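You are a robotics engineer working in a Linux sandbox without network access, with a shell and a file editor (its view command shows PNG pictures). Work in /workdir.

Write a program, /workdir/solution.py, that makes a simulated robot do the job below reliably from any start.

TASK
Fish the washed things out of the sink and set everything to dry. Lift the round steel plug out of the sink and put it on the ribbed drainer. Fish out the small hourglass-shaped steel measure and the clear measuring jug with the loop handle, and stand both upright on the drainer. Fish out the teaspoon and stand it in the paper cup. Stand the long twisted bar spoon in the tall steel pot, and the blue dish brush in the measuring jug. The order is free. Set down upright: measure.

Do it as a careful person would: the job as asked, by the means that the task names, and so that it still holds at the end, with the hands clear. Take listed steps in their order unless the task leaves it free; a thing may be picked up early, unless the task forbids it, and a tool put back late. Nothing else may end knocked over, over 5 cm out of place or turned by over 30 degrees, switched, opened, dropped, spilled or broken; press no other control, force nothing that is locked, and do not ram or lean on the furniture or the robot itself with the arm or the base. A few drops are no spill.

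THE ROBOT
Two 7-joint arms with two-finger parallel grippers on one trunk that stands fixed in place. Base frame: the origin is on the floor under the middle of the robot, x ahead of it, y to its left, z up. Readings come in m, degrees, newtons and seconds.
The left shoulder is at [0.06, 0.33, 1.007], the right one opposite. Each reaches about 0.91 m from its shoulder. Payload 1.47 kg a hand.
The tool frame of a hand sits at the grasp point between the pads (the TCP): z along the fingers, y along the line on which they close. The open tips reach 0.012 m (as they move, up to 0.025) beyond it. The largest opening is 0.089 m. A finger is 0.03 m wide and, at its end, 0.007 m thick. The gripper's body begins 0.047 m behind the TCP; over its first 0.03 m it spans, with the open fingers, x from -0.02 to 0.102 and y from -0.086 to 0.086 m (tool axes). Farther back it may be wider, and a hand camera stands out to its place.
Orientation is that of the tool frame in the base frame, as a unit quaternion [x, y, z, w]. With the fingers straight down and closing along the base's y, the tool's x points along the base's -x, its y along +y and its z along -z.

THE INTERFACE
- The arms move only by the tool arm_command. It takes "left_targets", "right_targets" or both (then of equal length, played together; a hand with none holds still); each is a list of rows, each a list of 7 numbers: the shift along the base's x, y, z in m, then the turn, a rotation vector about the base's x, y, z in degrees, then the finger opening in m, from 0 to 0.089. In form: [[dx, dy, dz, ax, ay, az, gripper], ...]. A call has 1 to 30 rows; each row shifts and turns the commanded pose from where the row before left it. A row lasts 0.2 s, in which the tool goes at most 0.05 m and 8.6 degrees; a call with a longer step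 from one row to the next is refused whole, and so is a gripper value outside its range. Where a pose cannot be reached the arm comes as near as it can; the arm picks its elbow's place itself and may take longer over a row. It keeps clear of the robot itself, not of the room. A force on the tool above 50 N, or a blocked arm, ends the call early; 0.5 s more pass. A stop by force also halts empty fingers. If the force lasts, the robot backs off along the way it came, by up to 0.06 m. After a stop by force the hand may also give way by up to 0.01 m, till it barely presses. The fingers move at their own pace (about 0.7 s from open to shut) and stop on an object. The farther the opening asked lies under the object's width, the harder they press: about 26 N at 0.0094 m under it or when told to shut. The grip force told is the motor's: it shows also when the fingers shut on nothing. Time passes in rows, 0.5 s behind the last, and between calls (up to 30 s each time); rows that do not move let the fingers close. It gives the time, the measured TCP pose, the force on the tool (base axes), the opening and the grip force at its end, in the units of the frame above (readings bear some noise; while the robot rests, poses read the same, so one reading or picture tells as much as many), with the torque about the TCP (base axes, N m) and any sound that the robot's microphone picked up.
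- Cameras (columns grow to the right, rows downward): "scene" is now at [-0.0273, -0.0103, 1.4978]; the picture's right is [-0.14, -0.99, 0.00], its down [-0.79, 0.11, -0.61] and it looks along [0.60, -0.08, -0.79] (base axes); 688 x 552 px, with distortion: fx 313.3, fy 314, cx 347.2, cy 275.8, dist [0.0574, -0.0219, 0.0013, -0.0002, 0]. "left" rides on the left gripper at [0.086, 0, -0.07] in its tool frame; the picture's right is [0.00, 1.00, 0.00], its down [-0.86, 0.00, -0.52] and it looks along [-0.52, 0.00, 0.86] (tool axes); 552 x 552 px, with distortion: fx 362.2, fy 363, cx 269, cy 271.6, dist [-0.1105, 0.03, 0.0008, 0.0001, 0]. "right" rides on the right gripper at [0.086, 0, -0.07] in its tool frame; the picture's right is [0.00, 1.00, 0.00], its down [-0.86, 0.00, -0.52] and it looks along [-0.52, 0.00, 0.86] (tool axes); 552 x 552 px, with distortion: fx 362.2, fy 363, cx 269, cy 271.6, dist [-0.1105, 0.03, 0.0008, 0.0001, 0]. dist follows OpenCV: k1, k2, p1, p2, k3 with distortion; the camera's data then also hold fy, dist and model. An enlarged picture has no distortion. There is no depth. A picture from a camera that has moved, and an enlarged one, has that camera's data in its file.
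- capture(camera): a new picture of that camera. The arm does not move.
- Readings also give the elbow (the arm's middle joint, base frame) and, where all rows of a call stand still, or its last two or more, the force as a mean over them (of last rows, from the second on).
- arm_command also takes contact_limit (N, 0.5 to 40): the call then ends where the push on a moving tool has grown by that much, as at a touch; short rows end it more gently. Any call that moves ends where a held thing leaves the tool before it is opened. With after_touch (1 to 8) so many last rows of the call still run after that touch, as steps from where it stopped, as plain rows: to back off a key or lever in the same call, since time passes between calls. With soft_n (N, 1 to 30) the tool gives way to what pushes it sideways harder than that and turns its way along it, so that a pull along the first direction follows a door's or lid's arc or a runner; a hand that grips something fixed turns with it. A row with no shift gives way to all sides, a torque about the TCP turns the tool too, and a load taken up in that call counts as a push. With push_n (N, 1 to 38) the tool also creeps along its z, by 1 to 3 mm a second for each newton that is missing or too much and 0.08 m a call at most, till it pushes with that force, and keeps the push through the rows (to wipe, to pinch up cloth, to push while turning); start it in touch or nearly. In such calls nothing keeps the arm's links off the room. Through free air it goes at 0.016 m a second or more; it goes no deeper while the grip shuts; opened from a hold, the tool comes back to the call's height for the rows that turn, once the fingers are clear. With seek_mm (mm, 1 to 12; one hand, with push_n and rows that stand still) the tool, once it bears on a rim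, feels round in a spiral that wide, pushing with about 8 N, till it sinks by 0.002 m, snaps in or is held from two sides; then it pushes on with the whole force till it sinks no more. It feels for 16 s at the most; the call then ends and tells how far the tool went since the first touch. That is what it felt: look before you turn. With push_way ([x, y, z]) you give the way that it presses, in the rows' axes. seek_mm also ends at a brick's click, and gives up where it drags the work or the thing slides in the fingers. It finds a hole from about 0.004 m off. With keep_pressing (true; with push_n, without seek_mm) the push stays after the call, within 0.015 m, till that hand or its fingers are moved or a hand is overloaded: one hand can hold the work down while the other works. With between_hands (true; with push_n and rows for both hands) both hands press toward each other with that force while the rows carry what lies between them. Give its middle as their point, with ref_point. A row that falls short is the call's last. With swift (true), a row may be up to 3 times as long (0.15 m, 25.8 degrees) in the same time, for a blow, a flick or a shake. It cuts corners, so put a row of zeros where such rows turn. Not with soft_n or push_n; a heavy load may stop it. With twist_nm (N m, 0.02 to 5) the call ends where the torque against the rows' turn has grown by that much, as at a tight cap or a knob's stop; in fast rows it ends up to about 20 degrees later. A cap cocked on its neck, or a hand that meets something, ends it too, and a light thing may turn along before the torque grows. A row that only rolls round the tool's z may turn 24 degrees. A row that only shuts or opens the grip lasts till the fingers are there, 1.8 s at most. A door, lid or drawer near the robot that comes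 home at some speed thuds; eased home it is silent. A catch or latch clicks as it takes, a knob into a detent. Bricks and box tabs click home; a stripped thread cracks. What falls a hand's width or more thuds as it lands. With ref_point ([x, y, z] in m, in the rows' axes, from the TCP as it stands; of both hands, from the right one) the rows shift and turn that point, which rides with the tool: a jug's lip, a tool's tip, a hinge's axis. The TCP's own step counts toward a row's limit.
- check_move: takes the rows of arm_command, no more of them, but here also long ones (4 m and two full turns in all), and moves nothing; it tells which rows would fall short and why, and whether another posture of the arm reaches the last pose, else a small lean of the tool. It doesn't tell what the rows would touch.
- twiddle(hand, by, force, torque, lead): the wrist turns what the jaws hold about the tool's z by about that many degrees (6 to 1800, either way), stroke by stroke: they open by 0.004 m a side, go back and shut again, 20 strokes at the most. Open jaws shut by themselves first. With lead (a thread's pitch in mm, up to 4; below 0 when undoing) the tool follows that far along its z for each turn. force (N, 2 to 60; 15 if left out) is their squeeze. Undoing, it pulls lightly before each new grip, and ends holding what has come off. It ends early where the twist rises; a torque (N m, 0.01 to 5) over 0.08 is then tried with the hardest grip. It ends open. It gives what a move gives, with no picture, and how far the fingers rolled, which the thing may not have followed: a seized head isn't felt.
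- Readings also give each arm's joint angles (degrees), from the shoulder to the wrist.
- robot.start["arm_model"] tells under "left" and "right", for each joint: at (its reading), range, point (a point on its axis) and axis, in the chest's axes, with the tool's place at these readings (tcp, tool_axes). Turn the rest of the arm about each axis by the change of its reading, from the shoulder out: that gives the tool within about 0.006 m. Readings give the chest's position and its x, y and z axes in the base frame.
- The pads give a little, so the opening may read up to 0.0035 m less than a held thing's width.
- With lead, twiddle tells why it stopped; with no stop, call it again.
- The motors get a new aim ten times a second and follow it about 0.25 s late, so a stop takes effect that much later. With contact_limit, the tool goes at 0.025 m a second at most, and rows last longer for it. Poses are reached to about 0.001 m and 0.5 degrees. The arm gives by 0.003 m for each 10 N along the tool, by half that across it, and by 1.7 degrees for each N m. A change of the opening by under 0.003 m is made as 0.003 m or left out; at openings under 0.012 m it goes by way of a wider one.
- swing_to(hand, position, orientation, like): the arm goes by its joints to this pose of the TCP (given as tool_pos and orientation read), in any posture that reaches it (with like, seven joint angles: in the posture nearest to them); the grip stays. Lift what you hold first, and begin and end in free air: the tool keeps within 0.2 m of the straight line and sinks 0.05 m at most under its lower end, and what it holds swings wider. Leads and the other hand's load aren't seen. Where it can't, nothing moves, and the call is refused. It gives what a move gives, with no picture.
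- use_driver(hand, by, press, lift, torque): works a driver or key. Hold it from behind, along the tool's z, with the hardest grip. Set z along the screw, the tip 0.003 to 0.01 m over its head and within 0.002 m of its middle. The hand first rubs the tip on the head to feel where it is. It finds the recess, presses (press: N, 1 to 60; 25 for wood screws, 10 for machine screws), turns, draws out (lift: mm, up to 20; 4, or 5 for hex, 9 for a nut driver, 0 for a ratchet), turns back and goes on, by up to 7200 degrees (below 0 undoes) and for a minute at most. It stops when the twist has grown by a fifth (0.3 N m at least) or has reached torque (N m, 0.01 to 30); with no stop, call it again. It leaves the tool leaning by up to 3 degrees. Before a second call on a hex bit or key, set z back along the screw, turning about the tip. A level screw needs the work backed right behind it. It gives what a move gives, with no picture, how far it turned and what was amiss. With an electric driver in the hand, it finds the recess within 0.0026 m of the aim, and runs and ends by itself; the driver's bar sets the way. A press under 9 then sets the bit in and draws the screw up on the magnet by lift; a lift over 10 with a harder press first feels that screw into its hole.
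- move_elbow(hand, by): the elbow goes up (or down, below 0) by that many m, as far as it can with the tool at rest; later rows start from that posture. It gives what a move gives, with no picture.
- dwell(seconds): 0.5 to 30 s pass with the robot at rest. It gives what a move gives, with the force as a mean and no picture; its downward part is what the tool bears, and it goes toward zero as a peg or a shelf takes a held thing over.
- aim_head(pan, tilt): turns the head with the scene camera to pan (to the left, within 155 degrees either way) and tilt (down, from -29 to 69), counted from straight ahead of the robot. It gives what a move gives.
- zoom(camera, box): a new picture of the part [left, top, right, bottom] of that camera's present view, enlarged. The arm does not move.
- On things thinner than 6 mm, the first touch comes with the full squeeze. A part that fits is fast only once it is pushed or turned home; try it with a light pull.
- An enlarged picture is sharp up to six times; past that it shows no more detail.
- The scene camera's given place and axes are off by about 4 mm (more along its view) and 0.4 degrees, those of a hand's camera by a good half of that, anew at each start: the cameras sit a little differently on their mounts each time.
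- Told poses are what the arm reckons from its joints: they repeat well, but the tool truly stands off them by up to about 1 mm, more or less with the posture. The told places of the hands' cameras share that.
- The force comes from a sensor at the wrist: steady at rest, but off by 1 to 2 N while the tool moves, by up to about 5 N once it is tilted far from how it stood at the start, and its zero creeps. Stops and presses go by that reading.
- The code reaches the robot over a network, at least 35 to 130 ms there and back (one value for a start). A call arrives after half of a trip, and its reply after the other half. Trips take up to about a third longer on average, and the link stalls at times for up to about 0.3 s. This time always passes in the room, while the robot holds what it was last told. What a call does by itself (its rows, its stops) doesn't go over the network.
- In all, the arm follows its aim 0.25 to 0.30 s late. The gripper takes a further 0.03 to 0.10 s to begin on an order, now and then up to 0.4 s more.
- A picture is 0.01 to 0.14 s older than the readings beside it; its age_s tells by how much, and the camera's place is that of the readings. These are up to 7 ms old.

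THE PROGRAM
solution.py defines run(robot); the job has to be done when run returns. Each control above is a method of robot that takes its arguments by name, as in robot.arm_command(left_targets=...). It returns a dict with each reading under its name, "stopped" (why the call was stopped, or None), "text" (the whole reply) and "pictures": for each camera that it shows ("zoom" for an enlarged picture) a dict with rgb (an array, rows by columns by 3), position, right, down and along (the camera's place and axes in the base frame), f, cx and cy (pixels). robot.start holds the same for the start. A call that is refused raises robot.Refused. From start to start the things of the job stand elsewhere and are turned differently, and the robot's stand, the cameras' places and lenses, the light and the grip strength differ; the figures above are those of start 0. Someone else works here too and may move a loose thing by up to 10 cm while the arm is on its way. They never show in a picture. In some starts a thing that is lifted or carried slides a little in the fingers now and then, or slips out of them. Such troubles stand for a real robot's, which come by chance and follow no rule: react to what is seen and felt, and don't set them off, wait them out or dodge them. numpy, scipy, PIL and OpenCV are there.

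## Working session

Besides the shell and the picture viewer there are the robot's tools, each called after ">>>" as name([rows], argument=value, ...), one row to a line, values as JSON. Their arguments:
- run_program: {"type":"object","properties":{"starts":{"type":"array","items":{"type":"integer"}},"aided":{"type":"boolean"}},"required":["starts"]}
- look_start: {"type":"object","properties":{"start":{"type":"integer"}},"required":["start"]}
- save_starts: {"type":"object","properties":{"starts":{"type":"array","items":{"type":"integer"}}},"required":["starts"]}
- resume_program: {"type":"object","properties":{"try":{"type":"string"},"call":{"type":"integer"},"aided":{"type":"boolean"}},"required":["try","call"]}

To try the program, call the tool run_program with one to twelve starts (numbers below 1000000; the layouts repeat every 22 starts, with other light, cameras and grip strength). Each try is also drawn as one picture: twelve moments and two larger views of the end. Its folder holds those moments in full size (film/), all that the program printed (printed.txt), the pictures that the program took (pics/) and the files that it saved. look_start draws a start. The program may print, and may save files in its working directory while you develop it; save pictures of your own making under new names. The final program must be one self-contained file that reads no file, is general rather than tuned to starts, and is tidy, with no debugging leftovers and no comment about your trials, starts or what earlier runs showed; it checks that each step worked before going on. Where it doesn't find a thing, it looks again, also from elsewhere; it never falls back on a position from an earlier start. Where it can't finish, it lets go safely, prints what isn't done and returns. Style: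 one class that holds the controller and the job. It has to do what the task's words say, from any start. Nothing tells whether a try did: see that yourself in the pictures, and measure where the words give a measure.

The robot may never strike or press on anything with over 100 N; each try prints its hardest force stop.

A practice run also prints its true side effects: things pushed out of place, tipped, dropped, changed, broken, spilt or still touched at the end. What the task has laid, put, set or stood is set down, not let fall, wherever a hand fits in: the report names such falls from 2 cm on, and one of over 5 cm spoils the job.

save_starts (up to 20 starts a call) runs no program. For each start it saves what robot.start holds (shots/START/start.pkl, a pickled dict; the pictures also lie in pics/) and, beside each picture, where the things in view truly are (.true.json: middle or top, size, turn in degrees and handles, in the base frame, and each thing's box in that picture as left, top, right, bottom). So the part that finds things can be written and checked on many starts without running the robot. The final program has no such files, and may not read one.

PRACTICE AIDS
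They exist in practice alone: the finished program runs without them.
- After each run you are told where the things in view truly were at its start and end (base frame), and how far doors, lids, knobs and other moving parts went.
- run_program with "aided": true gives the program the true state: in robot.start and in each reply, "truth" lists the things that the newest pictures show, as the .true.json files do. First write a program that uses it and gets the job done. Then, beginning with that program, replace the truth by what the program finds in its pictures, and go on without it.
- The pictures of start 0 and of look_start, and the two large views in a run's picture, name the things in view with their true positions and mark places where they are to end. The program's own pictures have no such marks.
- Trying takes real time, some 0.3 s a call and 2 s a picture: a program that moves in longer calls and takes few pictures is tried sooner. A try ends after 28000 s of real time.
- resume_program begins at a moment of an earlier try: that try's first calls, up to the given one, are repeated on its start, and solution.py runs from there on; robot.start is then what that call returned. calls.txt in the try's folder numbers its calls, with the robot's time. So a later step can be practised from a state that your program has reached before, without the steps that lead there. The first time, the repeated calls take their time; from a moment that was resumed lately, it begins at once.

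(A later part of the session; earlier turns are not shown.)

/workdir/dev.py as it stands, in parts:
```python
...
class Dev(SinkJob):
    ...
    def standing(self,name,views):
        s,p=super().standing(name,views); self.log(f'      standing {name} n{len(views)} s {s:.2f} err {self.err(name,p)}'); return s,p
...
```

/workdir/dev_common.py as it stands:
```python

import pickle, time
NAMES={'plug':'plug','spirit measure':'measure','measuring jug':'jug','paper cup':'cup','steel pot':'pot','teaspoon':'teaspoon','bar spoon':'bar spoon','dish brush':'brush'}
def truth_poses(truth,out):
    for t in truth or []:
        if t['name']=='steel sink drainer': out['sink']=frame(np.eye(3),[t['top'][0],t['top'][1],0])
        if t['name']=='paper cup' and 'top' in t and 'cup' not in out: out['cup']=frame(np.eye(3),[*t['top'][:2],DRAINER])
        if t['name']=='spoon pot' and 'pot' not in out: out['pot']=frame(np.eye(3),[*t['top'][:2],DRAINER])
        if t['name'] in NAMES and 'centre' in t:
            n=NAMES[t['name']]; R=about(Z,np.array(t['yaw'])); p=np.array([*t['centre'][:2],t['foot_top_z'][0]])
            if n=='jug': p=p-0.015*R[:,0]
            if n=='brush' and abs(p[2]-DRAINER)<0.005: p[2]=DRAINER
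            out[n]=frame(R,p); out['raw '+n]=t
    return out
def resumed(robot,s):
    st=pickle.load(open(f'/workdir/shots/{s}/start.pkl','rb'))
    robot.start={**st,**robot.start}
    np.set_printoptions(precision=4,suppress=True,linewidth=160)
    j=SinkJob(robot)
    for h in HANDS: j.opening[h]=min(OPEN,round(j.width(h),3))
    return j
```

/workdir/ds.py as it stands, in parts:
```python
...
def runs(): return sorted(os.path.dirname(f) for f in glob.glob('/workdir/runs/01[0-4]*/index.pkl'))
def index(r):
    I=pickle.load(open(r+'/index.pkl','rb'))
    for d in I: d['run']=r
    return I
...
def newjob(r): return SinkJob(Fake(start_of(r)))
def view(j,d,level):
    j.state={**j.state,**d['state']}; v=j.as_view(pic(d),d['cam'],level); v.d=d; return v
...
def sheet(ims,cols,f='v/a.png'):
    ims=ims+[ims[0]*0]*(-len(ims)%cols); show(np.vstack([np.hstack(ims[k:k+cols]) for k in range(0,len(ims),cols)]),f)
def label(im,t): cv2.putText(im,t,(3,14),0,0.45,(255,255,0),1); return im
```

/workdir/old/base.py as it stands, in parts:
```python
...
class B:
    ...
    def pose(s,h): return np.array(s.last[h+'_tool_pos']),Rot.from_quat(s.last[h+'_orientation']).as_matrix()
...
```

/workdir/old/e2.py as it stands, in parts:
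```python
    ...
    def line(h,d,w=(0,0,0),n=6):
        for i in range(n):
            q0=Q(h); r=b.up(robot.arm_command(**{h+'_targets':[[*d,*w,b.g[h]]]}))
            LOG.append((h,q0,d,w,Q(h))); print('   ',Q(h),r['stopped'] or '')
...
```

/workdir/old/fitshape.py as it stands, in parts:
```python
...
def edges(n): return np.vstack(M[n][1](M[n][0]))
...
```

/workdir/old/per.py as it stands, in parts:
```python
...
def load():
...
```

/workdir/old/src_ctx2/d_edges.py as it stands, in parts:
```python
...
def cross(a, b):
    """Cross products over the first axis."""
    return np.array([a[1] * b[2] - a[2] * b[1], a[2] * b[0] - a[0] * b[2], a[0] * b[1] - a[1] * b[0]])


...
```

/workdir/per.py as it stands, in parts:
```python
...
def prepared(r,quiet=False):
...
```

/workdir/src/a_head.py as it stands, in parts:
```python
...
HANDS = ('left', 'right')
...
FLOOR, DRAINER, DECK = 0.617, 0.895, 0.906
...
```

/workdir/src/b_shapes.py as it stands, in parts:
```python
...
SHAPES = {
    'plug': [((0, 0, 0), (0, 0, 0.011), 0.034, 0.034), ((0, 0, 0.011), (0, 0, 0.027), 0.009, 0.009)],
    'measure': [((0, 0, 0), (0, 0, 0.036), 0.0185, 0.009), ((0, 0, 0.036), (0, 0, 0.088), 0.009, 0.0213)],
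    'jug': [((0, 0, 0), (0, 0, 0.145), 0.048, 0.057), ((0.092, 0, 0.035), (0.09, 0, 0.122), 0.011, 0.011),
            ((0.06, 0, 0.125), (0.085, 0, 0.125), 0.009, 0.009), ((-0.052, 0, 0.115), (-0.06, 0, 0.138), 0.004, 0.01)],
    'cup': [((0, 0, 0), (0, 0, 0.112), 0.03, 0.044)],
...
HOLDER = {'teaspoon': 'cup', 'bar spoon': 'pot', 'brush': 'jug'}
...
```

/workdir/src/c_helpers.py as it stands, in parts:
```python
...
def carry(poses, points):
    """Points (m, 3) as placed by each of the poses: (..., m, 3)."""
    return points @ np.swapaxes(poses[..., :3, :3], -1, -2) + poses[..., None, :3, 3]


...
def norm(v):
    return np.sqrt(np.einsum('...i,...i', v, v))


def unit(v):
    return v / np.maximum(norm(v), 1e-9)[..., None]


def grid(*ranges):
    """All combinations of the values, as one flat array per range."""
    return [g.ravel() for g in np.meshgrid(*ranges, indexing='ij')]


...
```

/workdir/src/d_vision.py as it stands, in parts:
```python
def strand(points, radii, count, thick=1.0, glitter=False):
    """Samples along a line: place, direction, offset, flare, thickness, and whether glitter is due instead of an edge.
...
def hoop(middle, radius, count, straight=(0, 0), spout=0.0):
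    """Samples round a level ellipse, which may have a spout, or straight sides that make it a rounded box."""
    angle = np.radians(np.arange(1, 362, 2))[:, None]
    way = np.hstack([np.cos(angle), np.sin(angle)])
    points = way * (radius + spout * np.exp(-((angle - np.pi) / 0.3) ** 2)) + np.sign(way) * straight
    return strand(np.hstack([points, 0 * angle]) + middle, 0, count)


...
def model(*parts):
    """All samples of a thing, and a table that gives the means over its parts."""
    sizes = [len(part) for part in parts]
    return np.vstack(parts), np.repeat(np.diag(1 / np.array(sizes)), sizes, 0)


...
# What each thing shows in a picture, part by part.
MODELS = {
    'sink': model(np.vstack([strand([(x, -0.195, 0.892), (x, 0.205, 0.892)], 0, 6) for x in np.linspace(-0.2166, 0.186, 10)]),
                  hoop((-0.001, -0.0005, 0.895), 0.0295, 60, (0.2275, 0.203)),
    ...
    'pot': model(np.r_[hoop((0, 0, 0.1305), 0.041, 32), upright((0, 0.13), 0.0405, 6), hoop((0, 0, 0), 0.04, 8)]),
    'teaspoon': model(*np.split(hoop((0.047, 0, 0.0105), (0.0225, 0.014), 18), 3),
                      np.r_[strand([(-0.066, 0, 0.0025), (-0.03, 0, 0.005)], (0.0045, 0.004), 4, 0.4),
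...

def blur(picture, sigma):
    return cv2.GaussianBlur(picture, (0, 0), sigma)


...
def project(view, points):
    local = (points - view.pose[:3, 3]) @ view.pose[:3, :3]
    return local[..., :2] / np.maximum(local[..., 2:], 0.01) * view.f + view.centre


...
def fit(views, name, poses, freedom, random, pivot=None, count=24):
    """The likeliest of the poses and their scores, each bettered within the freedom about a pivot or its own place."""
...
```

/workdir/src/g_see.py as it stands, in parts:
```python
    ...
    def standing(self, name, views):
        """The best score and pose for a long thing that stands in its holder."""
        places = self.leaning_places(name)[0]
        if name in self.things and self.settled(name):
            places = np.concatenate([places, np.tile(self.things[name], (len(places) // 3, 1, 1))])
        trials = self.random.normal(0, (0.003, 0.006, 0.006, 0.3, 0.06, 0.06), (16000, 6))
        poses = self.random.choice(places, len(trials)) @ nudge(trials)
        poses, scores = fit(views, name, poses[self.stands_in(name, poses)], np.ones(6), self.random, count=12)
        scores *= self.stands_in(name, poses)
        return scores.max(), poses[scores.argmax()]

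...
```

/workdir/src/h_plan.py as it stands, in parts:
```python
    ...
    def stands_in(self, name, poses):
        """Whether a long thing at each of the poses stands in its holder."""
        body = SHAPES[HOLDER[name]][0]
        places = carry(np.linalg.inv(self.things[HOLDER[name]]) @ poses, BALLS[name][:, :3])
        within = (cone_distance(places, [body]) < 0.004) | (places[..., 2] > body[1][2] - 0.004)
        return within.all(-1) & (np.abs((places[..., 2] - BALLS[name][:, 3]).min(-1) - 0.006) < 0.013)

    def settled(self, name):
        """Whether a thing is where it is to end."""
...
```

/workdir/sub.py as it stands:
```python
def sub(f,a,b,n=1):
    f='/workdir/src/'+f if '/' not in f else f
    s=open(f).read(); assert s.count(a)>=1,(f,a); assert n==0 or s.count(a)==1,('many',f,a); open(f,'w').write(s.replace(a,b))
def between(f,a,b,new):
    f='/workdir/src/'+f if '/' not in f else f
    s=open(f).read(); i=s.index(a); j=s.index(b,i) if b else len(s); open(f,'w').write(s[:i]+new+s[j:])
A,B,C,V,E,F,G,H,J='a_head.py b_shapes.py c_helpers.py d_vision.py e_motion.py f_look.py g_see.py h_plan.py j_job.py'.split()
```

```bash
cd /workdir; grep -v "swing\|  pic \|width\|stop arm" runs/015_start20/log.txt | cut -c1-170 | sed -n '20,175p' | grep -v "sight.*0\.[0-5]"
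```

```text
  22.5       sight brush 0.895 3 0.90
  22.5    locate plug [1 0 0] tilt 0/0  
  22.5    locate bar spoon [ 2  0 -1] tilt 0/0  
  22.5    locate measure [2 1 0] tilt 0/0  
  22.5    locate pot [0 0 0] tilt 0/0 settled 
  22.5    locate jug [0 1 0] tilt 0/0  
  22.5    locate teaspoon [1 0 0] tilt 0/0  
  22.5    locate cup [ 1 -1  0] tilt 0/0 settled 
  22.5    locate brush [ 2 -2 -1] tilt 0/5  
  22.5 == plan jug end right 2.6 2s real 65
  44.1       follow jug  n2 s 1.21 shift 0.8 err [0 1 0] tilt 0/0 was [0 1 0] tilt 0/0
  46.2       follow jug  n2 s 1.14 shift 0.1 err [0 1 0] tilt 0/0 was [0 1 0] tilt 0/0
  48.9    reached [-0.2  1.2 -0.5] tool tilt 20
  52.2 == put jug
  63.4       follow jug held n2 s 0.72 shift 8.6 err [1 1 1] tilt 0/0 was [-7  4  0] tilt 0/0
  63.4 !! slid jug 9 [1 1 1] tilt 0/0
  65.7       follow jug held n2 s 0.66 shift 3.1 err [ 4  1 -1] tilt 0/0 was [1 1 0] tilt 0/0
  73.6    short [0.  0.6 0.2] w 0.0064
  77.2       follow jug  n2 s 0.62 shift 8.8 err [1 0 0] tilt 0/0 was [4 0 0] tilt 0/0
  77.2 !! setback put jug : not where expected: brush, jug
  77.2    tools [array([0.283, 0.486, 1.328]), array([0.647, 0.039, 1.09 ])] [0.0888, 0.0208] None
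  81.5 == search {'jug', 'brush'}
  90.4       sight jug 0.895 3 0.65
  90.4       standing brush n3 s 0.38 err [ 115 -336  103] tilt 65/5
  90.4       sight brush 0.895 3 0.91
  90.4    locate jug [-1 -2  0] tilt 0/0 settled 
  90.4    locate brush [ 2 -2 -1] tilt 0/5  
  90.4 == plan measure end left 3.6 1s real 219
  99.4       follow measure  n2 s 0.93 shift 0.9 err [1 1 0] tilt 0/0 was [2 1 0] tilt 0/0
  99.4       follow teaspoon  n2 s 0.38 shift 2.4 err [0 1 0] tilt 0/0 was [1 0 0] tilt 0/0
 102.6       follow measure  n2 s 0.77 shift 0.1 err [1 1 0] tilt 0/0 was [1 1 0] tilt 0/0
 105.0    reached [-0.1  0.4  1. ] tool tilt 30
 108.8 == put measure
 116.8       follow measure held n2 s 0.67 shift 2.2 err [ 2 -2  2] tilt 1/2 was [ 1 -3  0] tilt 0/2
 124.9    short [ 0.5 -0.3  1.6] w 0.042
 128.4       follow measure  n2 s 0.81 shift 1.1 err [ 1 -2  0] tilt 0/0 was [ 1 -1  0] tilt 0/0
 128.4 == plan plug end right 2.7 3s real 298
 142.0       follow plug  n2 s 1.03 shift 0.9 err [0 0 0] tilt 0/0 was [1 0 0] tilt 0/0
 142.0       follow teaspoon  n2 s 0.57 shift 2.8 err [2 0 0] tilt 0/0 was [1 0 0] tilt 0/0
 144.2       follow plug  n2 s 0.96 shift 0.1 err [0 0 0] tilt 0/0 was [0 0 0] tilt 0/0
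 146.7    reached [-0.2  0.1 -0.2] tool tilt 0
 150.0 == put plug
 158.8       follow plug held n2 s 0.69 shift 1.8 err [ 1  0 -1] tilt 2/2 was [1 1 1] tilt 0/2
 158.8       follow cup  n2 s 0.42 shift 1.0 err [ 0 -2  0] tilt 0/0 was [ 1 -1  0] tilt 0/0
 166.5    short [ 0.2  0.2 -1. ] w 0.02
 170.5       follow plug  n2 s 0.57 shift 0.5 err [1 0 0] tilt 0/0 was [2 0 0] tilt 0/0
 170.5 == plan teaspoon end left 4.7 1s real 393
 186.6       follow teaspoon  n2 s 0.73 shift 2.4 err [-1 -2  0] tilt 0/0 was [1 0 0] tilt 0/0
 188.6       follow teaspoon  n2 s 0.74 shift 1.1 err [-1 -3  0] tilt 0/0 was [-1 -2  0] tilt 0/0
 193.4    short [ 1.1 -0.3  1.2] w 0.0316
 193.4    reached [ 1.1 -0.3  1.2] tool tilt 7
 196.7 !! setback reach teaspoon : the grip missed the teaspoon
 196.7    tools [array([ 0.432, -0.246,  0.649]), array([ 0.283, -0.486,  1.328])] [0.032, 0.0356] None
 204.4 == search {'teaspoon'}
 218.4       sight teaspoon 0.617 3 0.94
 218.4    locate teaspoon [1 0 0] tilt 0/5  
 218.4 == plan teaspoon end right 3.8 2s real 493
 224.8       follow teaspoon  n2 s 0.92 shift 0.8 err [0 0 0] tilt 0/5 was [1 0 0] tilt 0/5
 226.8       follow teaspoon  n2 s 0.95 shift 0.4 err [0 0 0] tilt 0/5 was [0 0 0] tilt 0/5
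 231.3    short [-0.2 -0.4  0.6] w 0.0324
 231.3    reached [-0.2 -0.4  0.6] tool tilt 7
 234.6 == put teaspoon
 249.8       follow teaspoon held n2 s 0.66 shift 6.4 err [-1  2 -1] tilt 68/72 was [ 1 -1 -1] tilt 72/72
 249.8       follow cup  n2 s 0.34 shift 0.8 err [ 1 -2  0] tilt 0/0 was [ 1 -1  0] tilt 0/0
 249.8       follow measure  n2 s 0.19 shift 3.2 err [4 0 0] tilt 0/0 was [ 1 -2  0] tilt 0/0
 249.8       follow brush  n2 s 0.43 shift 2.9 err [ 4 -2 -1] tilt 0/5 was [ 2 -2 -1] tilt 0/5
 249.8 !! setback put teaspoon : not where expected: cup
 249.8    tools [array([0.284, 0.486, 1.328]), array([0.615, 0.234, 1.166])] [0.032, 0.008] None
 252.3 == search {'cup'}
 265.3       sight cup 0.895 4 0.95
 265.3    locate cup [ 1 -1  0] tilt 0/0 settled 
 265.3 == put teaspoon
 273.2       follow teaspoon held n2 s 0.70 shift 1.4 err [-1  1 -1] tilt 73/76 was [-2  2 -2] tilt 72/76
 273.2       follow cup  n2 s 0.30 shift 5.8 err [-4 -4  0] tilt 0/0 was [ 1 -1  0] tilt 0/0
 273.2       follow measure  n2 s 0.19 shift 2.2 err [ 1 -4  0] tilt 0/0 was [ 1 -2  0] tilt 0/0
 273.2       follow brush  n2 s 0.37 shift 4.2 err [ 4 -1 -1] tilt 0/5 was [ 2 -2 -1] tilt 0/5
 273.2       standing brush n2 s 0.29 err [ 122 -326  103] tilt 68/5
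 285.5    short [ 0.3 -0.5 -1.6] w 0.008
 288.9       follow cup  n2 s 0.61 shift 0.2 err [ 2 -1  0] tilt 0/0 was [ 1 -1  0] tilt 0/0
 288.9       standing teaspoon n2 s 0.32 err [ 4 -2 -2] tilt 118/72
 288.9 !! setback put teaspoon : not where expected: teaspoon
 288.9    tools [array([0.284, 0.485, 1.328]), array([0.539, 0.239, 1.05 ])] [0.0884, 0.026] None
 294.3 == search {'teaspoon'}
 304.4       standing teaspoon n3 s 0.57 err [ 1 -1  2] tilt 73/72
 304.4    locate teaspoon MISSING settled {'name': 'teaspoon', 'centre': [0.624, 0.23, 0.966], 'size': [0.14, 0.029, 0.014], 'yaw': 179.0, 'tilt': 72, 'foot_top_z': [0.89
 314.9       standing teaspoon n3 s 0.59 err [ 1 -1  2] tilt 73/72
 314.9    locate teaspoon MISSING settled {'name': 'teaspoon', 'centre': [0.624, 0.23, 0.966], 'size': [0.14, 0.029, 0.014], 'yaw': 179.0, 'tilt': 72, 'foot_top_z': [0.89
 335.1       standing teaspoon n6 s 0.60 err [-51  14  -8] tilt 110/72
 335.1       sight teaspoon 0.895 6 0.60
 335.1    locate teaspoon MISSING settled {'name': 'teaspoon', 'centre': [0.624, 0.23, 0.966], 'size': [0.14, 0.029, 0.014], 'yaw': 179.0, 'tilt': 72, 'foot_top_z': [0.89
 351.1       standing teaspoon n6 s 0.54 err [1 0 3] tilt 73/72
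 351.1    locate teaspoon MISSING settled {'name': 'teaspoon', 'centre': [0.624, 0.23, 0.966], 'size': [0.14, 0.029, 0.014], 'yaw': 179.0, 'tilt': 72, 'foot_top_z': [0.89
 359.9       standing teaspoon n9 s 0.48 err [-5 -5 -6] tilt 84/72
 359.9    locate teaspoon MISSING settled {'name': 'teaspoon', 'centre': [0.624, 0.23, 0.966], 'size': [0.14, 0.029, 0.014], 'yaw': 179.0, 'tilt': 72, 'foot_top_z': [0.89
 370.1       standing teaspoon n9 s 0.51 err [2 0 1] tilt 74/72
 370.1    locate teaspoon MISSING settled {'name': 'teaspoon', 'centre': [0.624, 0.23, 0.966], 'size': [0.14, 0.029, 0.014], 'yaw': 179.0, 'tilt': 72, 'foot_top_z': [0.89
 370.1 == plan brush end left 0.7 1s real 867
 380.7       follow brush  n2 s 0.68 shift 2.9 err [ 5 -2 -1] tilt 0/5 was [ 2 -2 -1] tilt 0/5
 382.8       follow brush  n2 s 0.59 shift 0.8 err [ 5 -2 -1] tilt 0/5 was [ 5 -2 -1] tilt 0/5
 385.2    reached [-0.1 -0.7 -0.1] tool tilt 4
 388.5 == put brush
 396.1       follow brush held n2 s 0.58 shift 5.0 err [-1 -2 -2] tilt 113/112 was [ 1  0 -3] tilt 112/112
 410.3       follow brush held n3 s 0.67 shift 3.8 err [ 1  1 -4] tilt 114/112 was [ 1  1 -3] tilt 112/112
 410.3       follow jug  n3 s 0.55 shift 2.1 err [ 0 -1  0] tilt 0/0 was [-1 -2  0] tilt 0/0
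 424.9    short [-0.2 -0.6 -8.4] w 0.0252
 428.1       follow jug  n2 s 0.70 shift 1.1 err [ 0 -2  0] tilt 0/0 was [ 0 -1  0] tilt 0/0
 428.1       standing brush n2 s 0.60 err [4 1 1] tilt 115/113
 428.1 !! setback put brush : not where expected: brush
 428.1    tools [array([ 0.615, -0.016,  1.068]), array([ 0.284, -0.486,  1.328])] [0.04, 0.0888] None
 433.6 == search {'brush'}
 444.4       standing brush n3 s 0.59 err [1 1 0] tilt 115/113
 444.4    locate brush MISSING settled {'name': 'dish brush', 'centre': [0.661, 0.062, 1.012], 'size': [0.25, 0.05, 0.039], 'yaw': 58.0, 'tilt': 113, 'foot_top_z': [0.889
 454.8       standing brush n3 s 0.59 err [ 1  1 -1] tilt 115/113
 454.8    locate brush MISSING settled {'name': 'dish brush', 'centre': [0.661, 0.062, 1.012], 'size': [0.25, 0.05, 0.039], 'yaw': 58.0, 'tilt': 113, 'foot_top_z': [0.889
 475.3       standing brush n6 s 0.60 err [1 0 0] tilt 109/113
 475.3       sight brush 0.895 6 0.60
 475.3    locate brush MISSING settled {'name': 'dish brush', 'centre': [0.661, 0.062, 1.012], 'size': [0.25, 0.05, 0.039], 'yaw': 58.0, 'tilt': 113, 'foot_top_z': [0.889
 496.4       standing brush n6 s 0.52 err [ 1  1 -1] tilt 115/113
 496.4    locate brush MISSING settled {'name': 'dish brush', 'centre': [0.661, 0.062, 1.012], 'size': [0.25, 0.05, 0.039], 'yaw': 58.0, 'tilt': 113, 'foot_top_z': [0.889
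 506.5       standing brush n9 s 0.52 err [1 1 0] tilt 115/113
 506.5    locate brush MISSING settled {'name': 'dish brush', 'centre': [0.661, 0.062, 1.012], 'size': [0.25, 0.05, 0.039], 'yaw': 58.0, 'tilt': 113, 'foot_top_z': [0.889
 517.9       standing brush n9 s 0.62 err [1 0 0] tilt 110/113
 517.9       sight brush 0.895 9 0.62
 517.9    locate brush [1 0 0] tilt 110/113 settled 
 517.9 == plan bar spoon end left 0.1 1s real 1198
 531.2       follow bar spoon  n2 s 0.97 shift 1.6 err [ 2 -2 -1] tilt 0/0 was [ 2  0 -1] tilt 0/0
 533.3       follow bar spoon  n2 s 0.89 shift 0.9 err [ 2 -1 -1] tilt 0/0 was [ 2 -2 -1] tilt 0/0
 538.9    short [-0.6 -0.9  0.6] w 0.0316
 538.9    reached [-0.6 -0.9  0.6] tool tilt 15
 542.2 !! setback reach bar spoon : the left arm stopped: stopped in row 6 (left hand): the held thing left the tool; the commanded pose is now the measured one
 542.2    tools [array([0.362, 0.116, 0.965]), array([ 0.284, -0.486,  1.328])] [0.0, 0.0888] None
 546.9 == search {'plug', 'bar spoon', 'pot', 'cup'}
```

```bash
cd /workdir; grep -v "swing\|  pic " runs/015_start20/log.txt | cut -c1-230 | awk '$1>=188 && $1<=197 || $1>=533' | grep -v "sight.*0\.[0-5]"; echo; grep  "standing\|setback\|held n\|short\|MOVED" runs/015_start21/log.txt | cut -c1-130
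```

```text
 188.6       follow teaspoon  n2 s 0.74 shift 1.1 err [-1 -3  0] tilt 0/0 was [-1 -2  0] tilt 0/0
 193.4     stop arm_command stopped in row 9 (left hand): the force on the tool changed by as much as was asked; the commanded pose now lies on the row's line, as far along as the tool got None [[-0.2, 0.6, 0.2], [-0.3, 0.4, -0.4]
 193.4    short [ 1.1 -0.3  1.2] w 0.0316
 193.4    reached [ 1.1 -0.3  1.2] tool tilt 7
 194.9    width teaspoon 0.0 21.9
 196.7 !! setback reach teaspoon : the grip missed the teaspoon
 196.7    tools [array([ 0.432, -0.246,  0.649]), array([ 0.283, -0.486,  1.328])] [0.032, 0.0356] None
 533.3       follow bar spoon  n2 s 0.89 shift 0.9 err [ 2 -1 -1] tilt 0/0 was [ 2 -2 -1] tilt 0/0
 538.9     stop arm_command stopped in row 9 (left hand): the force on the tool changed by as much as was asked; the commanded pose now lies on the row's line, as far along as the tool got None [[-0.2, 1.1, 0.5], [-0.5, -0.3, 0.1]
 538.9    short [-0.6 -0.9  0.6] w 0.0316
 538.9    reached [-0.6 -0.9  0.6] tool tilt 15
 540.6    width bar spoon 0.0044 25.8
 542.2     stop arm_command stopped in row 6 (left hand): the held thing left the tool; the commanded pose is now the measured one None [[-0.2, 1.0, 0.1], [-0.6, 0.0, 0.1]]
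 542.2 !! setback reach bar spoon : the left arm stopped: stopped in row 6 (left hand): the held thing left the tool; the commanded pose is now the measured one
 542.2    tools [array([0.362, 0.116, 0.965]), array([ 0.284, -0.486,  1.328])] [0.0, 0.0888] None
 543.9    width bar spoon 0.0 22.1
 546.9 == search {'plug', 'bar spoon', 'pot', 'cup'}
 555.5       sight plug 0.895 3 1.10
 555.5       sight cup 0.895 3 1.17
 555.5       sight pot 0.895 3 1.16
 555.5       standing bar spoon n3 s 0.28 err [  77 -119  139] tilt 76/0
 555.5       sight bar spoon 0.895 3 1.06
 555.5    locate bar spoon [ 3  1 -1] tilt 0/0  
 555.5    locate plug [ 1 -1  0] tilt 0/0 settled 
 555.5    locate pot [0 0 0] tilt 0/0 settled 
 555.5    locate cup [ 2 -1  0] tilt 0/0 settled 
 555.5 == plan bar spoon end left 0.1 1s real 1274
 562.5       follow bar spoon  n2 s 0.93 shift 2.0 err [ 3 -1 -1] tilt 0/0 was [ 3  1 -1] tilt 0/0
 564.6       follow bar spoon  n2 s 0.92 shift 0.2 err [ 3 -1 -1] tilt 0/0 was [ 3 -1 -1] tilt 0/0
 569.1     stop arm_command stopped in row 8 (left hand): the force on the tool changed by as much as was asked; the commanded pose now lies on the row's line, as far along as the tool got None [[-0.2, 1.0, 0.6], [-0.3, 0.4, -0.4]
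 569.1    short [ 0.2 -0.9  0.6] w 0.0316
 569.1    reached [ 0.2 -0.9  0.6] tool tilt 15
 570.6    width bar spoon 0.0044 25.6
 572.4 == put bar spoon
 577.2    width bar spoon 0.004 26.5
 577.2       follow bar spoon held n2 s 0.43 shift 3.6 err [-1 -1  3] tilt 68/70 was [-2  0  2] tilt 67/70
 590.2       follow bar spoon held n3 s 0.48 shift 9.8 err [ 0 -2  2] tilt 70/70 was [-2  0  1] tilt 67/70
 590.2 !! slid bar spoon 10 [ 0 -2  2] tilt 70/70
 590.2       follow pot  n3 s 1.03 shift 1.2 err [2 0 0] tilt 0/0 was [0 0 0] tilt 0/0
 591.8    width bar spoon 0.004 26.1
 591.8       follow bar spoon held n2 s 0.42 shift 2.2 err [ 0 -1  2] tilt 67/68 was [ 0 -2  2] tilt 67/68
 604.3       follow bar spoon held n3 s 0.48 shift 2.1 err [ 1 -1  1] tilt 67/67 was [ 0 -2  2] tilt 67/67
 604.3       follow pot  n3 s 1.04 shift 0.1 err [1 0 0] tilt 0/0 was [2 0 0] tilt 0/0
 616.0     stop arm_command stopped in row 11 (left hand): the force on the tool changed by as much as was asked; the commanded pose now lies on the row's line, as far along as the tool got None [[0.2, 0.7, 0.7], [-0.6, -0.1, -0.3
 616.0    short [ 0.6 -0.  -1.5] w 0.004
 619.7       follow pot  n2 s 1.07 shift 1.1 err [0 0 0] tilt 0/0 was [1 0 0] tilt 0/0
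 619.7       standing bar spoon n2 s 0.87 err [ 1 -1  0] tilt 62/62
 627.5       follow jug  n2 s 0.53 shift 0.3 err [ 0 -2  0] tilt 0/0 was [ 0 -2  0] tilt 0/0
 627.5       follow plug  n2 s 1.08 shift 0.3 err [ 2 -1  0] tilt 0/0 was [ 1 -1  0] tilt 0/0
 627.5       follow measure  n2 s 0.90 shift 0.8 err [ 1 -1  0] tilt 0/0 was [ 1 -2  0] tilt 0/0
 627.5       standing bar spoon n2 s 0.68 err [-1  1 -1] tilt 60/62
 627.5       standing brush n2 s 0.57 err [0 0 0] tilt 109/113
 627.5 !! setback put bar spoon : not where expected: brush, teaspoon
 627.5    tools [array([0.461, 0.322, 1.266]), array([ 0.283, -0.486,  1.328])] [0.0888, 0.0888] None
 629.8 == search {'teaspoon', 'brush'}
 635.3       standing teaspoon n3 s 0.64 err [-49   5 -11] tilt 114/72
 635.3       sight teaspoon 0.895 3 0.64
 635.3       standing brush n3 s 0.56 err [ 0 -1  0] tilt 108/113
 635.3    locate teaspoon [-49   5 -11] tilt 114/72 settled 
 635.3    locate brush MISSING settled {'name': 'dish brush', 'centre': [0.661, 0.062, 1.012], 'size': [0.25, 0.05, 0.039], 'yaw': 58.0, 'tilt': 113, 'foot_top_z': [0.889, 1.135], 'handles': [[0.651, 0.046, 1.075]]}
 645.1       standing brush n3 s 0.55 err [ 0 -1  0] tilt 107/113
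 645.1    locate brush MISSING settled {'name': 'dish brush', 'centre': [0.661, 0.062, 1.012], 'size': [0.25, 0.05, 0.039], 'yaw': 58.0, 'tilt': 113, 'foot_top_z': [0.889, 1.135], 'handles': [[0.651, 0.046, 1.075]]}
 665.1       standing brush n6 s 0.61 err [1 0 0] tilt 110/113
 665.1       sight brush 0.895 6 0.61
 665.1    locate brush MISSING settled {'name': 'dish brush', 'centre': [0.661, 0.062, 1.012], 'size': [0.25, 0.05, 0.039], 'yaw': 58.0, 'tilt': 113, 'foot_top_z': [0.889, 1.135], 'handles': [[0.651, 0.046, 1.075]]}
 685.4       standing brush n6 s 0.61 err [0 0 1] tilt 110/113
 685.4       sight brush 0.895 6 0.61
 685.4    locate brush MISSING settled {'name': 'dish brush', 'centre': [0.661, 0.062, 1.012], 'size': [0.25, 0.05, 0.039], 'yaw': 58.0, 'tilt': 113, 'foot_top_z': [0.889, 1.135], 'handles': [[0.651, 0.046, 1.075]]}
 696.8       standing brush n9 s 0.63 err [1 0 1] tilt 110/113
 696.8       sight brush 0.895 9 0.63
 696.8    locate brush [1 0 1] tilt 110/113 settled 
 702.6 S jug:er S mea:el plu:er tea:el S tea:er S S bru:el S bar:el S bar:el S real 1590

  22.8       standing teaspoon n3 s 0.35 err [-232  563  347] tilt 121/0
  22.8       standing bar spoon n3 s 0.26 err [226 -50 135] tilt 74/0
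  22.8       standing brush n3 s 0.39 err [-251 -696 -163] tilt 75/0
  64.8       follow jug held n2 s 0.54 shift 4.9 err [ 0  3 -1] tilt 0/0 was [ 1 -1  0] tilt 0/0
  71.2       follow jug held n3 s 0.45 shift 2.2 err [-1  0  0] tilt 0/0 was [ 0 -1  0] tilt 0/0
  78.7    short [ 0.3 -0.4  0.6] w 0.006
 108.2       follow measure held n2 s 0.69 shift 0.8 err [ 1 -1  0] tilt 0/1 was [1 0 0] tilt 0/1
 115.8    short [ 1.  -0.6 -0.1] w 0.0432
 140.1    short [-0.1  0.6  0.4] w 0.032
 161.0       follow teaspoon held n2 s 0.66 shift 4.7 err [1 3 0] tilt 82/79 was [0 0 0] tilt 79/79
 172.4    short [ 0.1 -0.1 -1.3] w 0.0084
 176.2       standing teaspoon n2 s 0.41 err [-11   7   9] tilt 68/70
 176.2 !! setback put teaspoon : not where expected: teaspoon
 193.2       standing teaspoon n3 s 0.51 err [1 4 4] tilt 88/70
 203.9       standing teaspoon n3 s 0.51 err [-1  2  7] tilt 88/70
 212.1       standing teaspoon n6 s 0.58 err [-38 -33  -2] tilt 104/70
 226.2       standing teaspoon n6 s 0.55 err [-37 -33  -6] tilt 104/70
 242.0       standing teaspoon n9 s 0.42 err [1 3 4] tilt 81/70
 257.0       standing teaspoon n9 s 0.43 err [1 4 3] tilt 81/70
 280.3       follow brush held n2 s 0.44 shift 4.6 err [3 0 2] tilt 65/66 was [ 1 -1  0] tilt 66/66
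 288.1       follow brush held n3 s 0.50 shift 3.8 err [3 1 3] tilt 66/66 was [ 1 -1  0] tilt 66/66
 300.1    short [ 0.2 -0.  -0.2] w 0.0248
 303.6       standing brush n2 s 0.80 err [2 0 1] tilt 62/62
 322.7    short [ 0.4 -0.6  1. ] w 0.032
 334.9       follow bar spoon held n2 s 0.48 shift 6.0 err [ 3  2 -5] tilt 91/90 was [2 1 0] tilt 90/90
 348.5       follow bar spoon held n3 s 0.60 shift 3.9 err [1 3 1] tilt 91/90 was [2 1 0] tilt 90/90
 360.6    short [-0.9  0.1 -4.2] w 0.0044
 364.5       standing bar spoon n2 s 0.50 err [3 1 1] tilt 83/78
 364.5 !! setback put bar spoon : not where expected: bar spoon
 378.5       standing bar spoon n3 s 0.54 err [1 4 2] tilt 75/78
 390.7       standing bar spoon n3 s 0.56 err [3 5 3] tilt 76/78
 399.4       standing bar spoon n6 s 0.51 err [4 5 2] tilt 77/78
 419.6       standing bar spoon n6 s 0.51 err [3 5 2] tilt 76/78
 434.1       standing bar spoon n9 s 0.54 err [-1  3 -1] tilt 76/78
 447.7       standing bar spoon n9 s 0.54 err [-1  3  2] tilt 76/78
 473.6 !! MOVED bar spoon in put plug [0.546, 0.095, 1.027] -5.0 78 -> [0.554, 0.114, 1.026] -33.0 62
 473.6       follow plug held n2 s 0.70 shift 3.2 err [0 0 3] tilt 0/0 was [-1  0  0] tilt 0/0
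 480.5    short [-0.2  0.4  3.1] w 0.0208
 493.5       standing brush n2 s 0.67 err [1 2 0] tilt 62/62
 493.5 !! setback put plug : not where expected: bar spoon, teaspoon
 513.7       standing teaspoon n3 s 0.55 err [2 4 2] tilt 83/70
 513.7       standing bar spoon n3 s 0.46 err [6 4 0] tilt 59/62
 530.8       standing teaspoon n3 s 0.57 err [0 4 2] tilt 87/70
 530.8       standing bar spoon n3 s 0.45 err [2 3 3] tilt 119/62
 540.9       standing teaspoon n6 s 0.50 err [-1 -1  3] tilt 123/70
 540.9       standing bar spoon n6 s 0.47 err [4 6 6] tilt 121/62
 555.6       standing teaspoon n6 s 0.52 err [-1 -1  2] tilt 124/70
 555.6       standing bar spoon n6 s 0.45 err [3 6 7] tilt 121/62
 575.4       standing teaspoon n9 s 0.45 err [ -8 -35  -4] tilt 102/70
 575.4       standing bar spoon n9 s 0.48 err [29 26  4] tilt 73/62
```

```bash
cd /workdir; cat >> ds.py <<'EOF'
def restore(r):
    I=index(r); j=newjob(r); return I,j
def dview(j,d,level=DRAINER):
    j.sink,j.things,j.unsure,j.mounts,j.head,j.load=d['sink'],dict(d['things']),set(d['unsure']),d['mounts'],d['head'],dict(d['load']); return view(j,d,level)
def crop(v,pts,size=300):
    uv=project(v,pts); lo,hi=uv.min(0),uv.max(0); m=(lo+hi)/2; h=(hi-lo).max()/2*1.1+4; s=size/2/h
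    return cv2.warpAffine(v.rgb,np.array([[s,0,size/2-s*m[0]],[0,s,size/2-s*m[1]]]),(size,size),flags=cv2.INTER_CUBIC)
EOF
python - <<'EOF'
from ds import *
ims=[]
for r,t0,t1 in (('015_start19',400,430),('015_start20',288,306),('015_start21',176,195)):
    I,j=restore('/workdir/runs/'+r); row=[]
    for d in I:
        if t0<=d['state']['time_s']<=t1 and len(row)<5:
            v=dview(j,d); c=d['things']['cup']; row.append(label(crop(v,carry(c,np.transpose(grid((-.05,.05),(-.05,.05),(0,.15))))),f"{d['n']} {d['cam']}"))
    ims+=row+[row[0]*0]*(5-len(row))
sheet(ims,5)
EOF
```

```text
(no output)
```

View /workdir/v/a.png

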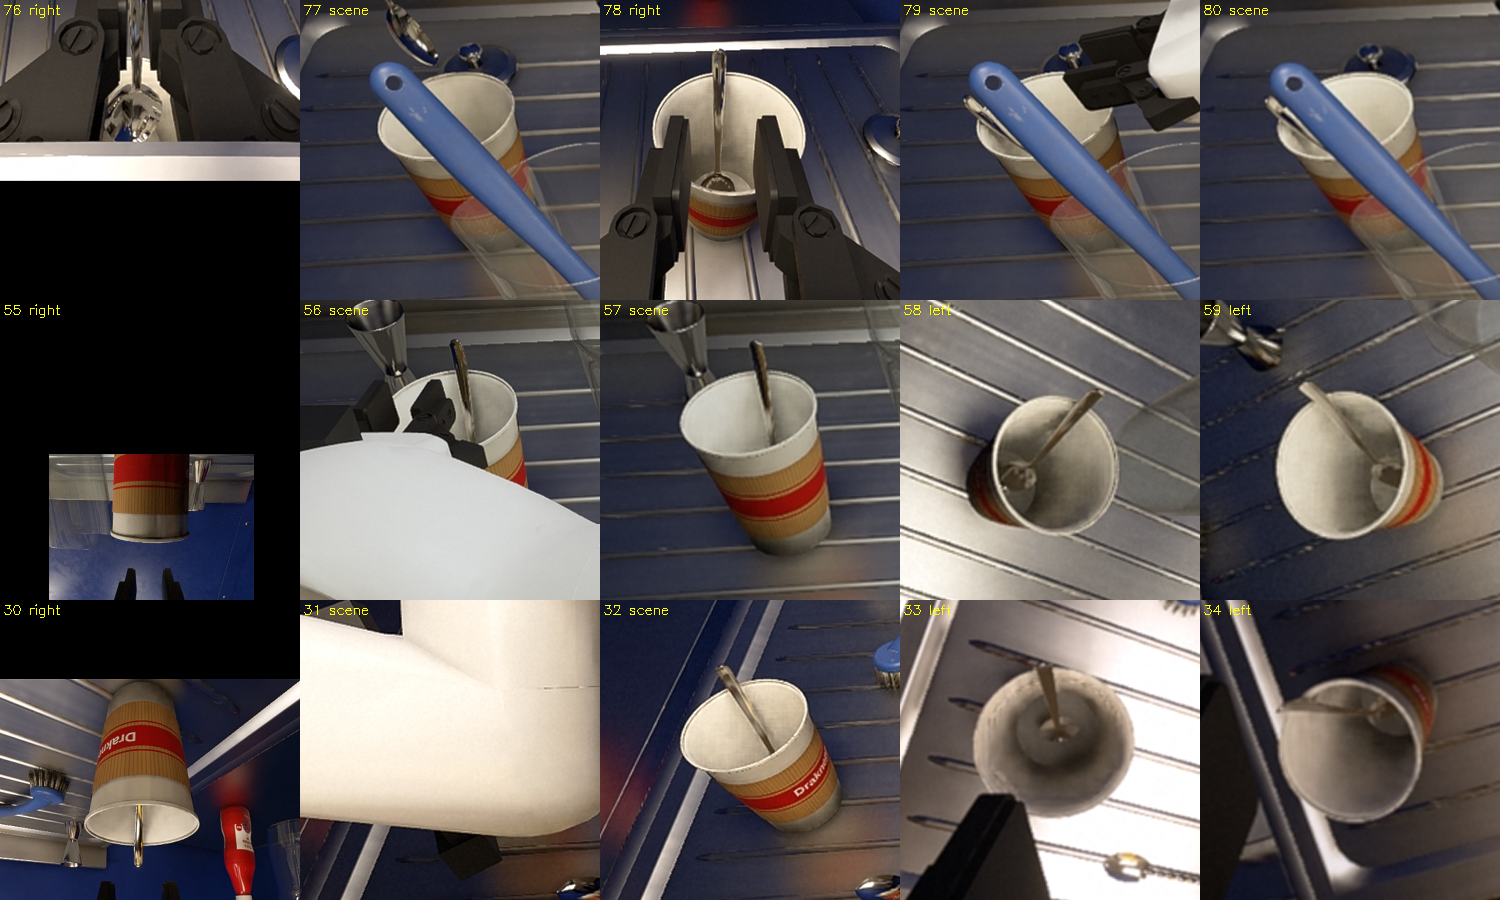

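```bash
cd /workdir; python - <<'EOF'
from sub import *
between(V,"    'teaspoon': model(","def blur",'''    'teaspoon': model(*np.split(hoop((0.047, 0, 0.0105), (0.0225, 0.014), 18), 3), *HANDLE_PARTS['teaspoon']),
    'bar spoon': model(hoop((0.124, 0, 0.0075), (0.019, 0.0125), 18), *HANDLE_PARTS['bar spoon']),
    'brush': model(hoop((0.0965, 0, 0.034), 0.0195, 14), *HANDLE_PARTS['brush']),
    **{name + ' handle': model(*parts) for name, parts in HANDLE_PARTS.items()},
}
SPAN = {name: norm(edges[:, :3]).max() for name, (edges, _) in MODELS.items()}
# The support that a thing in plain sight usually gets.
USUAL = {'sink': 0.4, 'plug': 0.42, 'measure': 0.55, 'jug': 0.3, 'cup': 0.5, 'pot': 0.5, 'teaspoon': 0.5,
         'bar spoon': 0.42, 'brush': 0.47, 'teaspoon handle': 0.5, 'bar spoon handle': 0.42, 'brush handle': 0.47}


''')
sub(V,'''MODELS = {
''','''HANDLE_PARTS = {
    'teaspoon': (np.r_[strand([(-0.066, 0, 0.0025), (-0.03, 0, 0.005)], (0.0045, 0.004), 4, 0.4),
                       hoop((-0.065, 0, 0.0025), 0.0045, 6)[2:4]],
                 strand([(-0.03, 0, 0.005), (0.005, 0, 0.012), (0.022, 0, 0.013)], (0.004, 0.002, 0.0015), 6, 0.6)),
    'bar spoon': (hoop((-0.136, 0, 0.005), (0.0085, 0.0075), 10),
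                  *np.split(strand([(-0.125, 0, 0.0035), (0.105, 0, 0.0035)], 0, 30, glitter=True), 3)),
    'brush': (hoop((-0.1175, 0, 0.008), 0.01, 12)[3:9],
              strand([(-0.11, 0, 0.008), (-0.06, 0, 0.012), (-0.015, 0, 0.02)], (0.011, 0.0115, 0.01), 8, 0.6),
              strand([(-0.015, 0, 0.02), (0.03, 0, 0.033), (0.075, 0, 0.035)], (0.01, 0.006, 0.0085), 8, 0.7)),
}
MODELS = {
''')
sub(G,"fit(views, name, poses[self.stands_in(name, poses)], np.ones(6), self.random, count=12)","fit(views, name + ' handle', poses[self.stands_in(name, poses)], np.ones(6), self.random, count=12)")
EOF
cat > stand.py <<'EOF'
from per import *
CEN={'teaspoon':[0,0,0.007],'bar spoon':[0,0,0.0035],'brush':[0,0,0.0195]}
def cases():
    f='stand_cases.pkl'
    if os.path.exists(f): return pickle.load(open(f,'rb'))
    out=[]
    for r in runs():
        j,I,V,T,row=prepared(r); base=dict(sink=j.sink,mounts=j.mounts,head=None,unsure=set(),load={h:None for h in HANDS})
        for tag in ('survey','end'):
            ds=[d for d in I if d['tag'] in (tag+' head drainer',tag+' drainer 0',tag+' drainer 1')]
            if not ds or (tag=='survey' and int(r.split('start')[-1])%2): continue
            ds.sort(key=lambda d:d['cam']!='scene'); T=max(ds,key=lambda d:d['n'])['T']
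            out.append((r,tag,[{**d,**base,'things':{**{n:T[n] for n in SHAPES if n not in HOLDER},**{n:d['things'][n] for n in HOLDER if n in d['things'] and tag=='end'}}} for d in ds],T))
    for r in sorted(glob.glob('/workdir/runs/015*')):
        I=index(r); n=0
        for k in range(9,len(I)-2):
            ds=I[k:k+3]
            if ds[0]['cam']=='scene' and all(d['tag']=='search' for d in ds) and ds[1]['cam']!='scene' and ds[2]['cam']!='scene' and ds[1]['pic']['position'][2]>1.25 and not any(ds[0]['load'].values()) and (I[k-1]['tag']!='search'):
                out.append((r,str(k),[{**d,'unsure':set()} for d in ds],ds[2]['T']))
    pickle.dump(out,open(f,'wb')); return out
if __name__=='__main__':
  for r,tag,ds,T in cases()[int(sys.argv[1])::2]:
    j=newjob(r); V=[dview(j,d) for d in ds]; row=f'{r[-11:]} {tag:6s}'
    for n in HOLDER:
        t=T['raw '+n]; present=t['foot_top_z'][1]>0.99
        if not j.settled(HOLDER[n]): row+=' '*30; continue
        row+=f" | {'IN ' if present else 'out'}"
        for W in (V[:1],V):
            s,P=j.standing(n,W); e=norm(carry(P,np.array([CEN[n]]))[0]-t['centre'])*1000
            row+=f" {s:.2f} "+(f'{e:3.0f}mm' if present else '     ')
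    print(row,flush=True)
EOF
python -c "
from stand import *
print(len(cases()))"; (python stand.py 0 >/tmp/p1.txt 2>&1 &); python stand.py 1 > /tmp/p2.txt 2>&1; sleep 5; cat /tmp/p1.txt /tmp/p2.txt | sort -k4
```

```text
24
015_start20 57     | IN  0.67   4mm 0.79   4mm | out 0.32       0.28       | out 0.34       0.35      
015_start21 32     | IN  0.69   8mm 0.82   4mm | out 0.28       0.26       | out 0.48       0.34      
/011_start7 end    | IN  0.70   6mm 0.85   9mm | IN  0.66  15mm 0.66   2mm | IN  0.72  41mm 0.88   6mm
015_start20 123    | IN  0.71  13mm 0.73   2mm | IN  0.81   2mm 0.76   1mm | IN  0.90   7mm 0.73   4mm
015_start21 68     | IN  0.72   8mm 0.83   4mm | IN  0.52  13mm 0.51   8mm | IN  0.47   4mm 1.27   1mm
015_start20 84     | IN  0.72  11mm 0.70   7mm | out 0.32       0.29       | IN  0.88   9mm 0.80   2mm
015_start20 106    | IN  0.72  12mm 0.77   3mm | out 0.32       0.30       | IN  0.92   8mm 0.71   3mm
/010_start2 end    | IN  0.77  22mm 0.79   1mm | IN  0.50  16mm 0.46   2mm | IN  1.00   7mm 1.01   4mm
014_start16 survey | out 0.48       0.74       | out 0.35       0.27                                    
/014_start6 survey | out 0.49       0.38       | out 0.30       0.40                                    
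/014_start0 survey | out 0.50       0.51       | out 0.38       0.31                                    
/014_start4 survey | out 0.50       0.61       | out 0.28       0.27                                    
014_start14 survey | out 0.52       0.39       | out 0.28       0.26                                    
011_start11 end    | out 0.52       0.50       | out 0.28       0.27                                    
/011_start8 end    | out 0.53       0.74       | out 0.27       0.25       | IN  0.36 646mm 0.28 615mm
/010_start2 survey | out 0.56       0.78       | out 0.27       0.22                                    
014_start12 survey | out 0.58       0.49       | out 0.24       0.26                                    
011_start13 end    | out 0.61       0.39       | out 0.34       0.26       | IN  0.32 735mm 0.34 742mm
014_start10 survey | out 0.61       0.56       | out 0.22       0.27                                    
/011_start8 survey | out 0.61       0.58       | out 0.27       0.24                                    
011_start18 end    | out 0.64       0.41       | IN  0.76  54mm 0.54   2mm | out 0.49       0.41      
011_start18 survey | out 0.64       0.44       | out 0.28       0.26                                    
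015_start20 17     | out 0.67       0.58       | out 0.32       0.27       | out 0.36       0.34      
/011_start3 end    | out 0.69       0.74       | out 0.25       0.27       | IN  0.54 433mm 0.42 437mm
```

```bash
cd /workdir; python - <<'EOF'
from stand import *
def pts(v,E,P):
    p=carry(P,E[:,:3]); t=E[:,3:6]@P[:3,:3].T; s=unit(p-v.pose[:3,3]); o=unit(np.cross(t,s))*E[:,6:7]
    return project(v,p+o-0.002*t),project(v,p+o+0.002*t)
ims=[]
for r,tag,ds,T in cases():
    if (r[-7:],tag) in (('_start2','survey'),('start16','survey'),('_start8','end'),('_start3','end')):
        j=newjob(r); V=[dview(j,d) for d in ds]; s,P=j.standing('teaspoon',V)
        for v in V:
            box=carry(j.things['cup'],np.transpose(grid((-.05,.05),(-.05,.05),(0,.15)))); uv=project(v,box); lo,hi=uv.min(0),uv.max(0); m=(lo+hi)/2; h=(hi-lo).max()/2*1.1+4; k=125/h
            im=crop(v,box,250)
            for a,b in zip(*pts(v,MODELS['teaspoon handle'][0],P)): cv2.line(im,tuple(((a-m)*k+125).astype(int).tolist()),tuple(((b-m)*k+125).astype(int).tolist()),(0,255,0),1)
            ims.append(label(im,f'{s:.2f}'))
sheet(ims,6)
EOF
```

```text
(no output)
```

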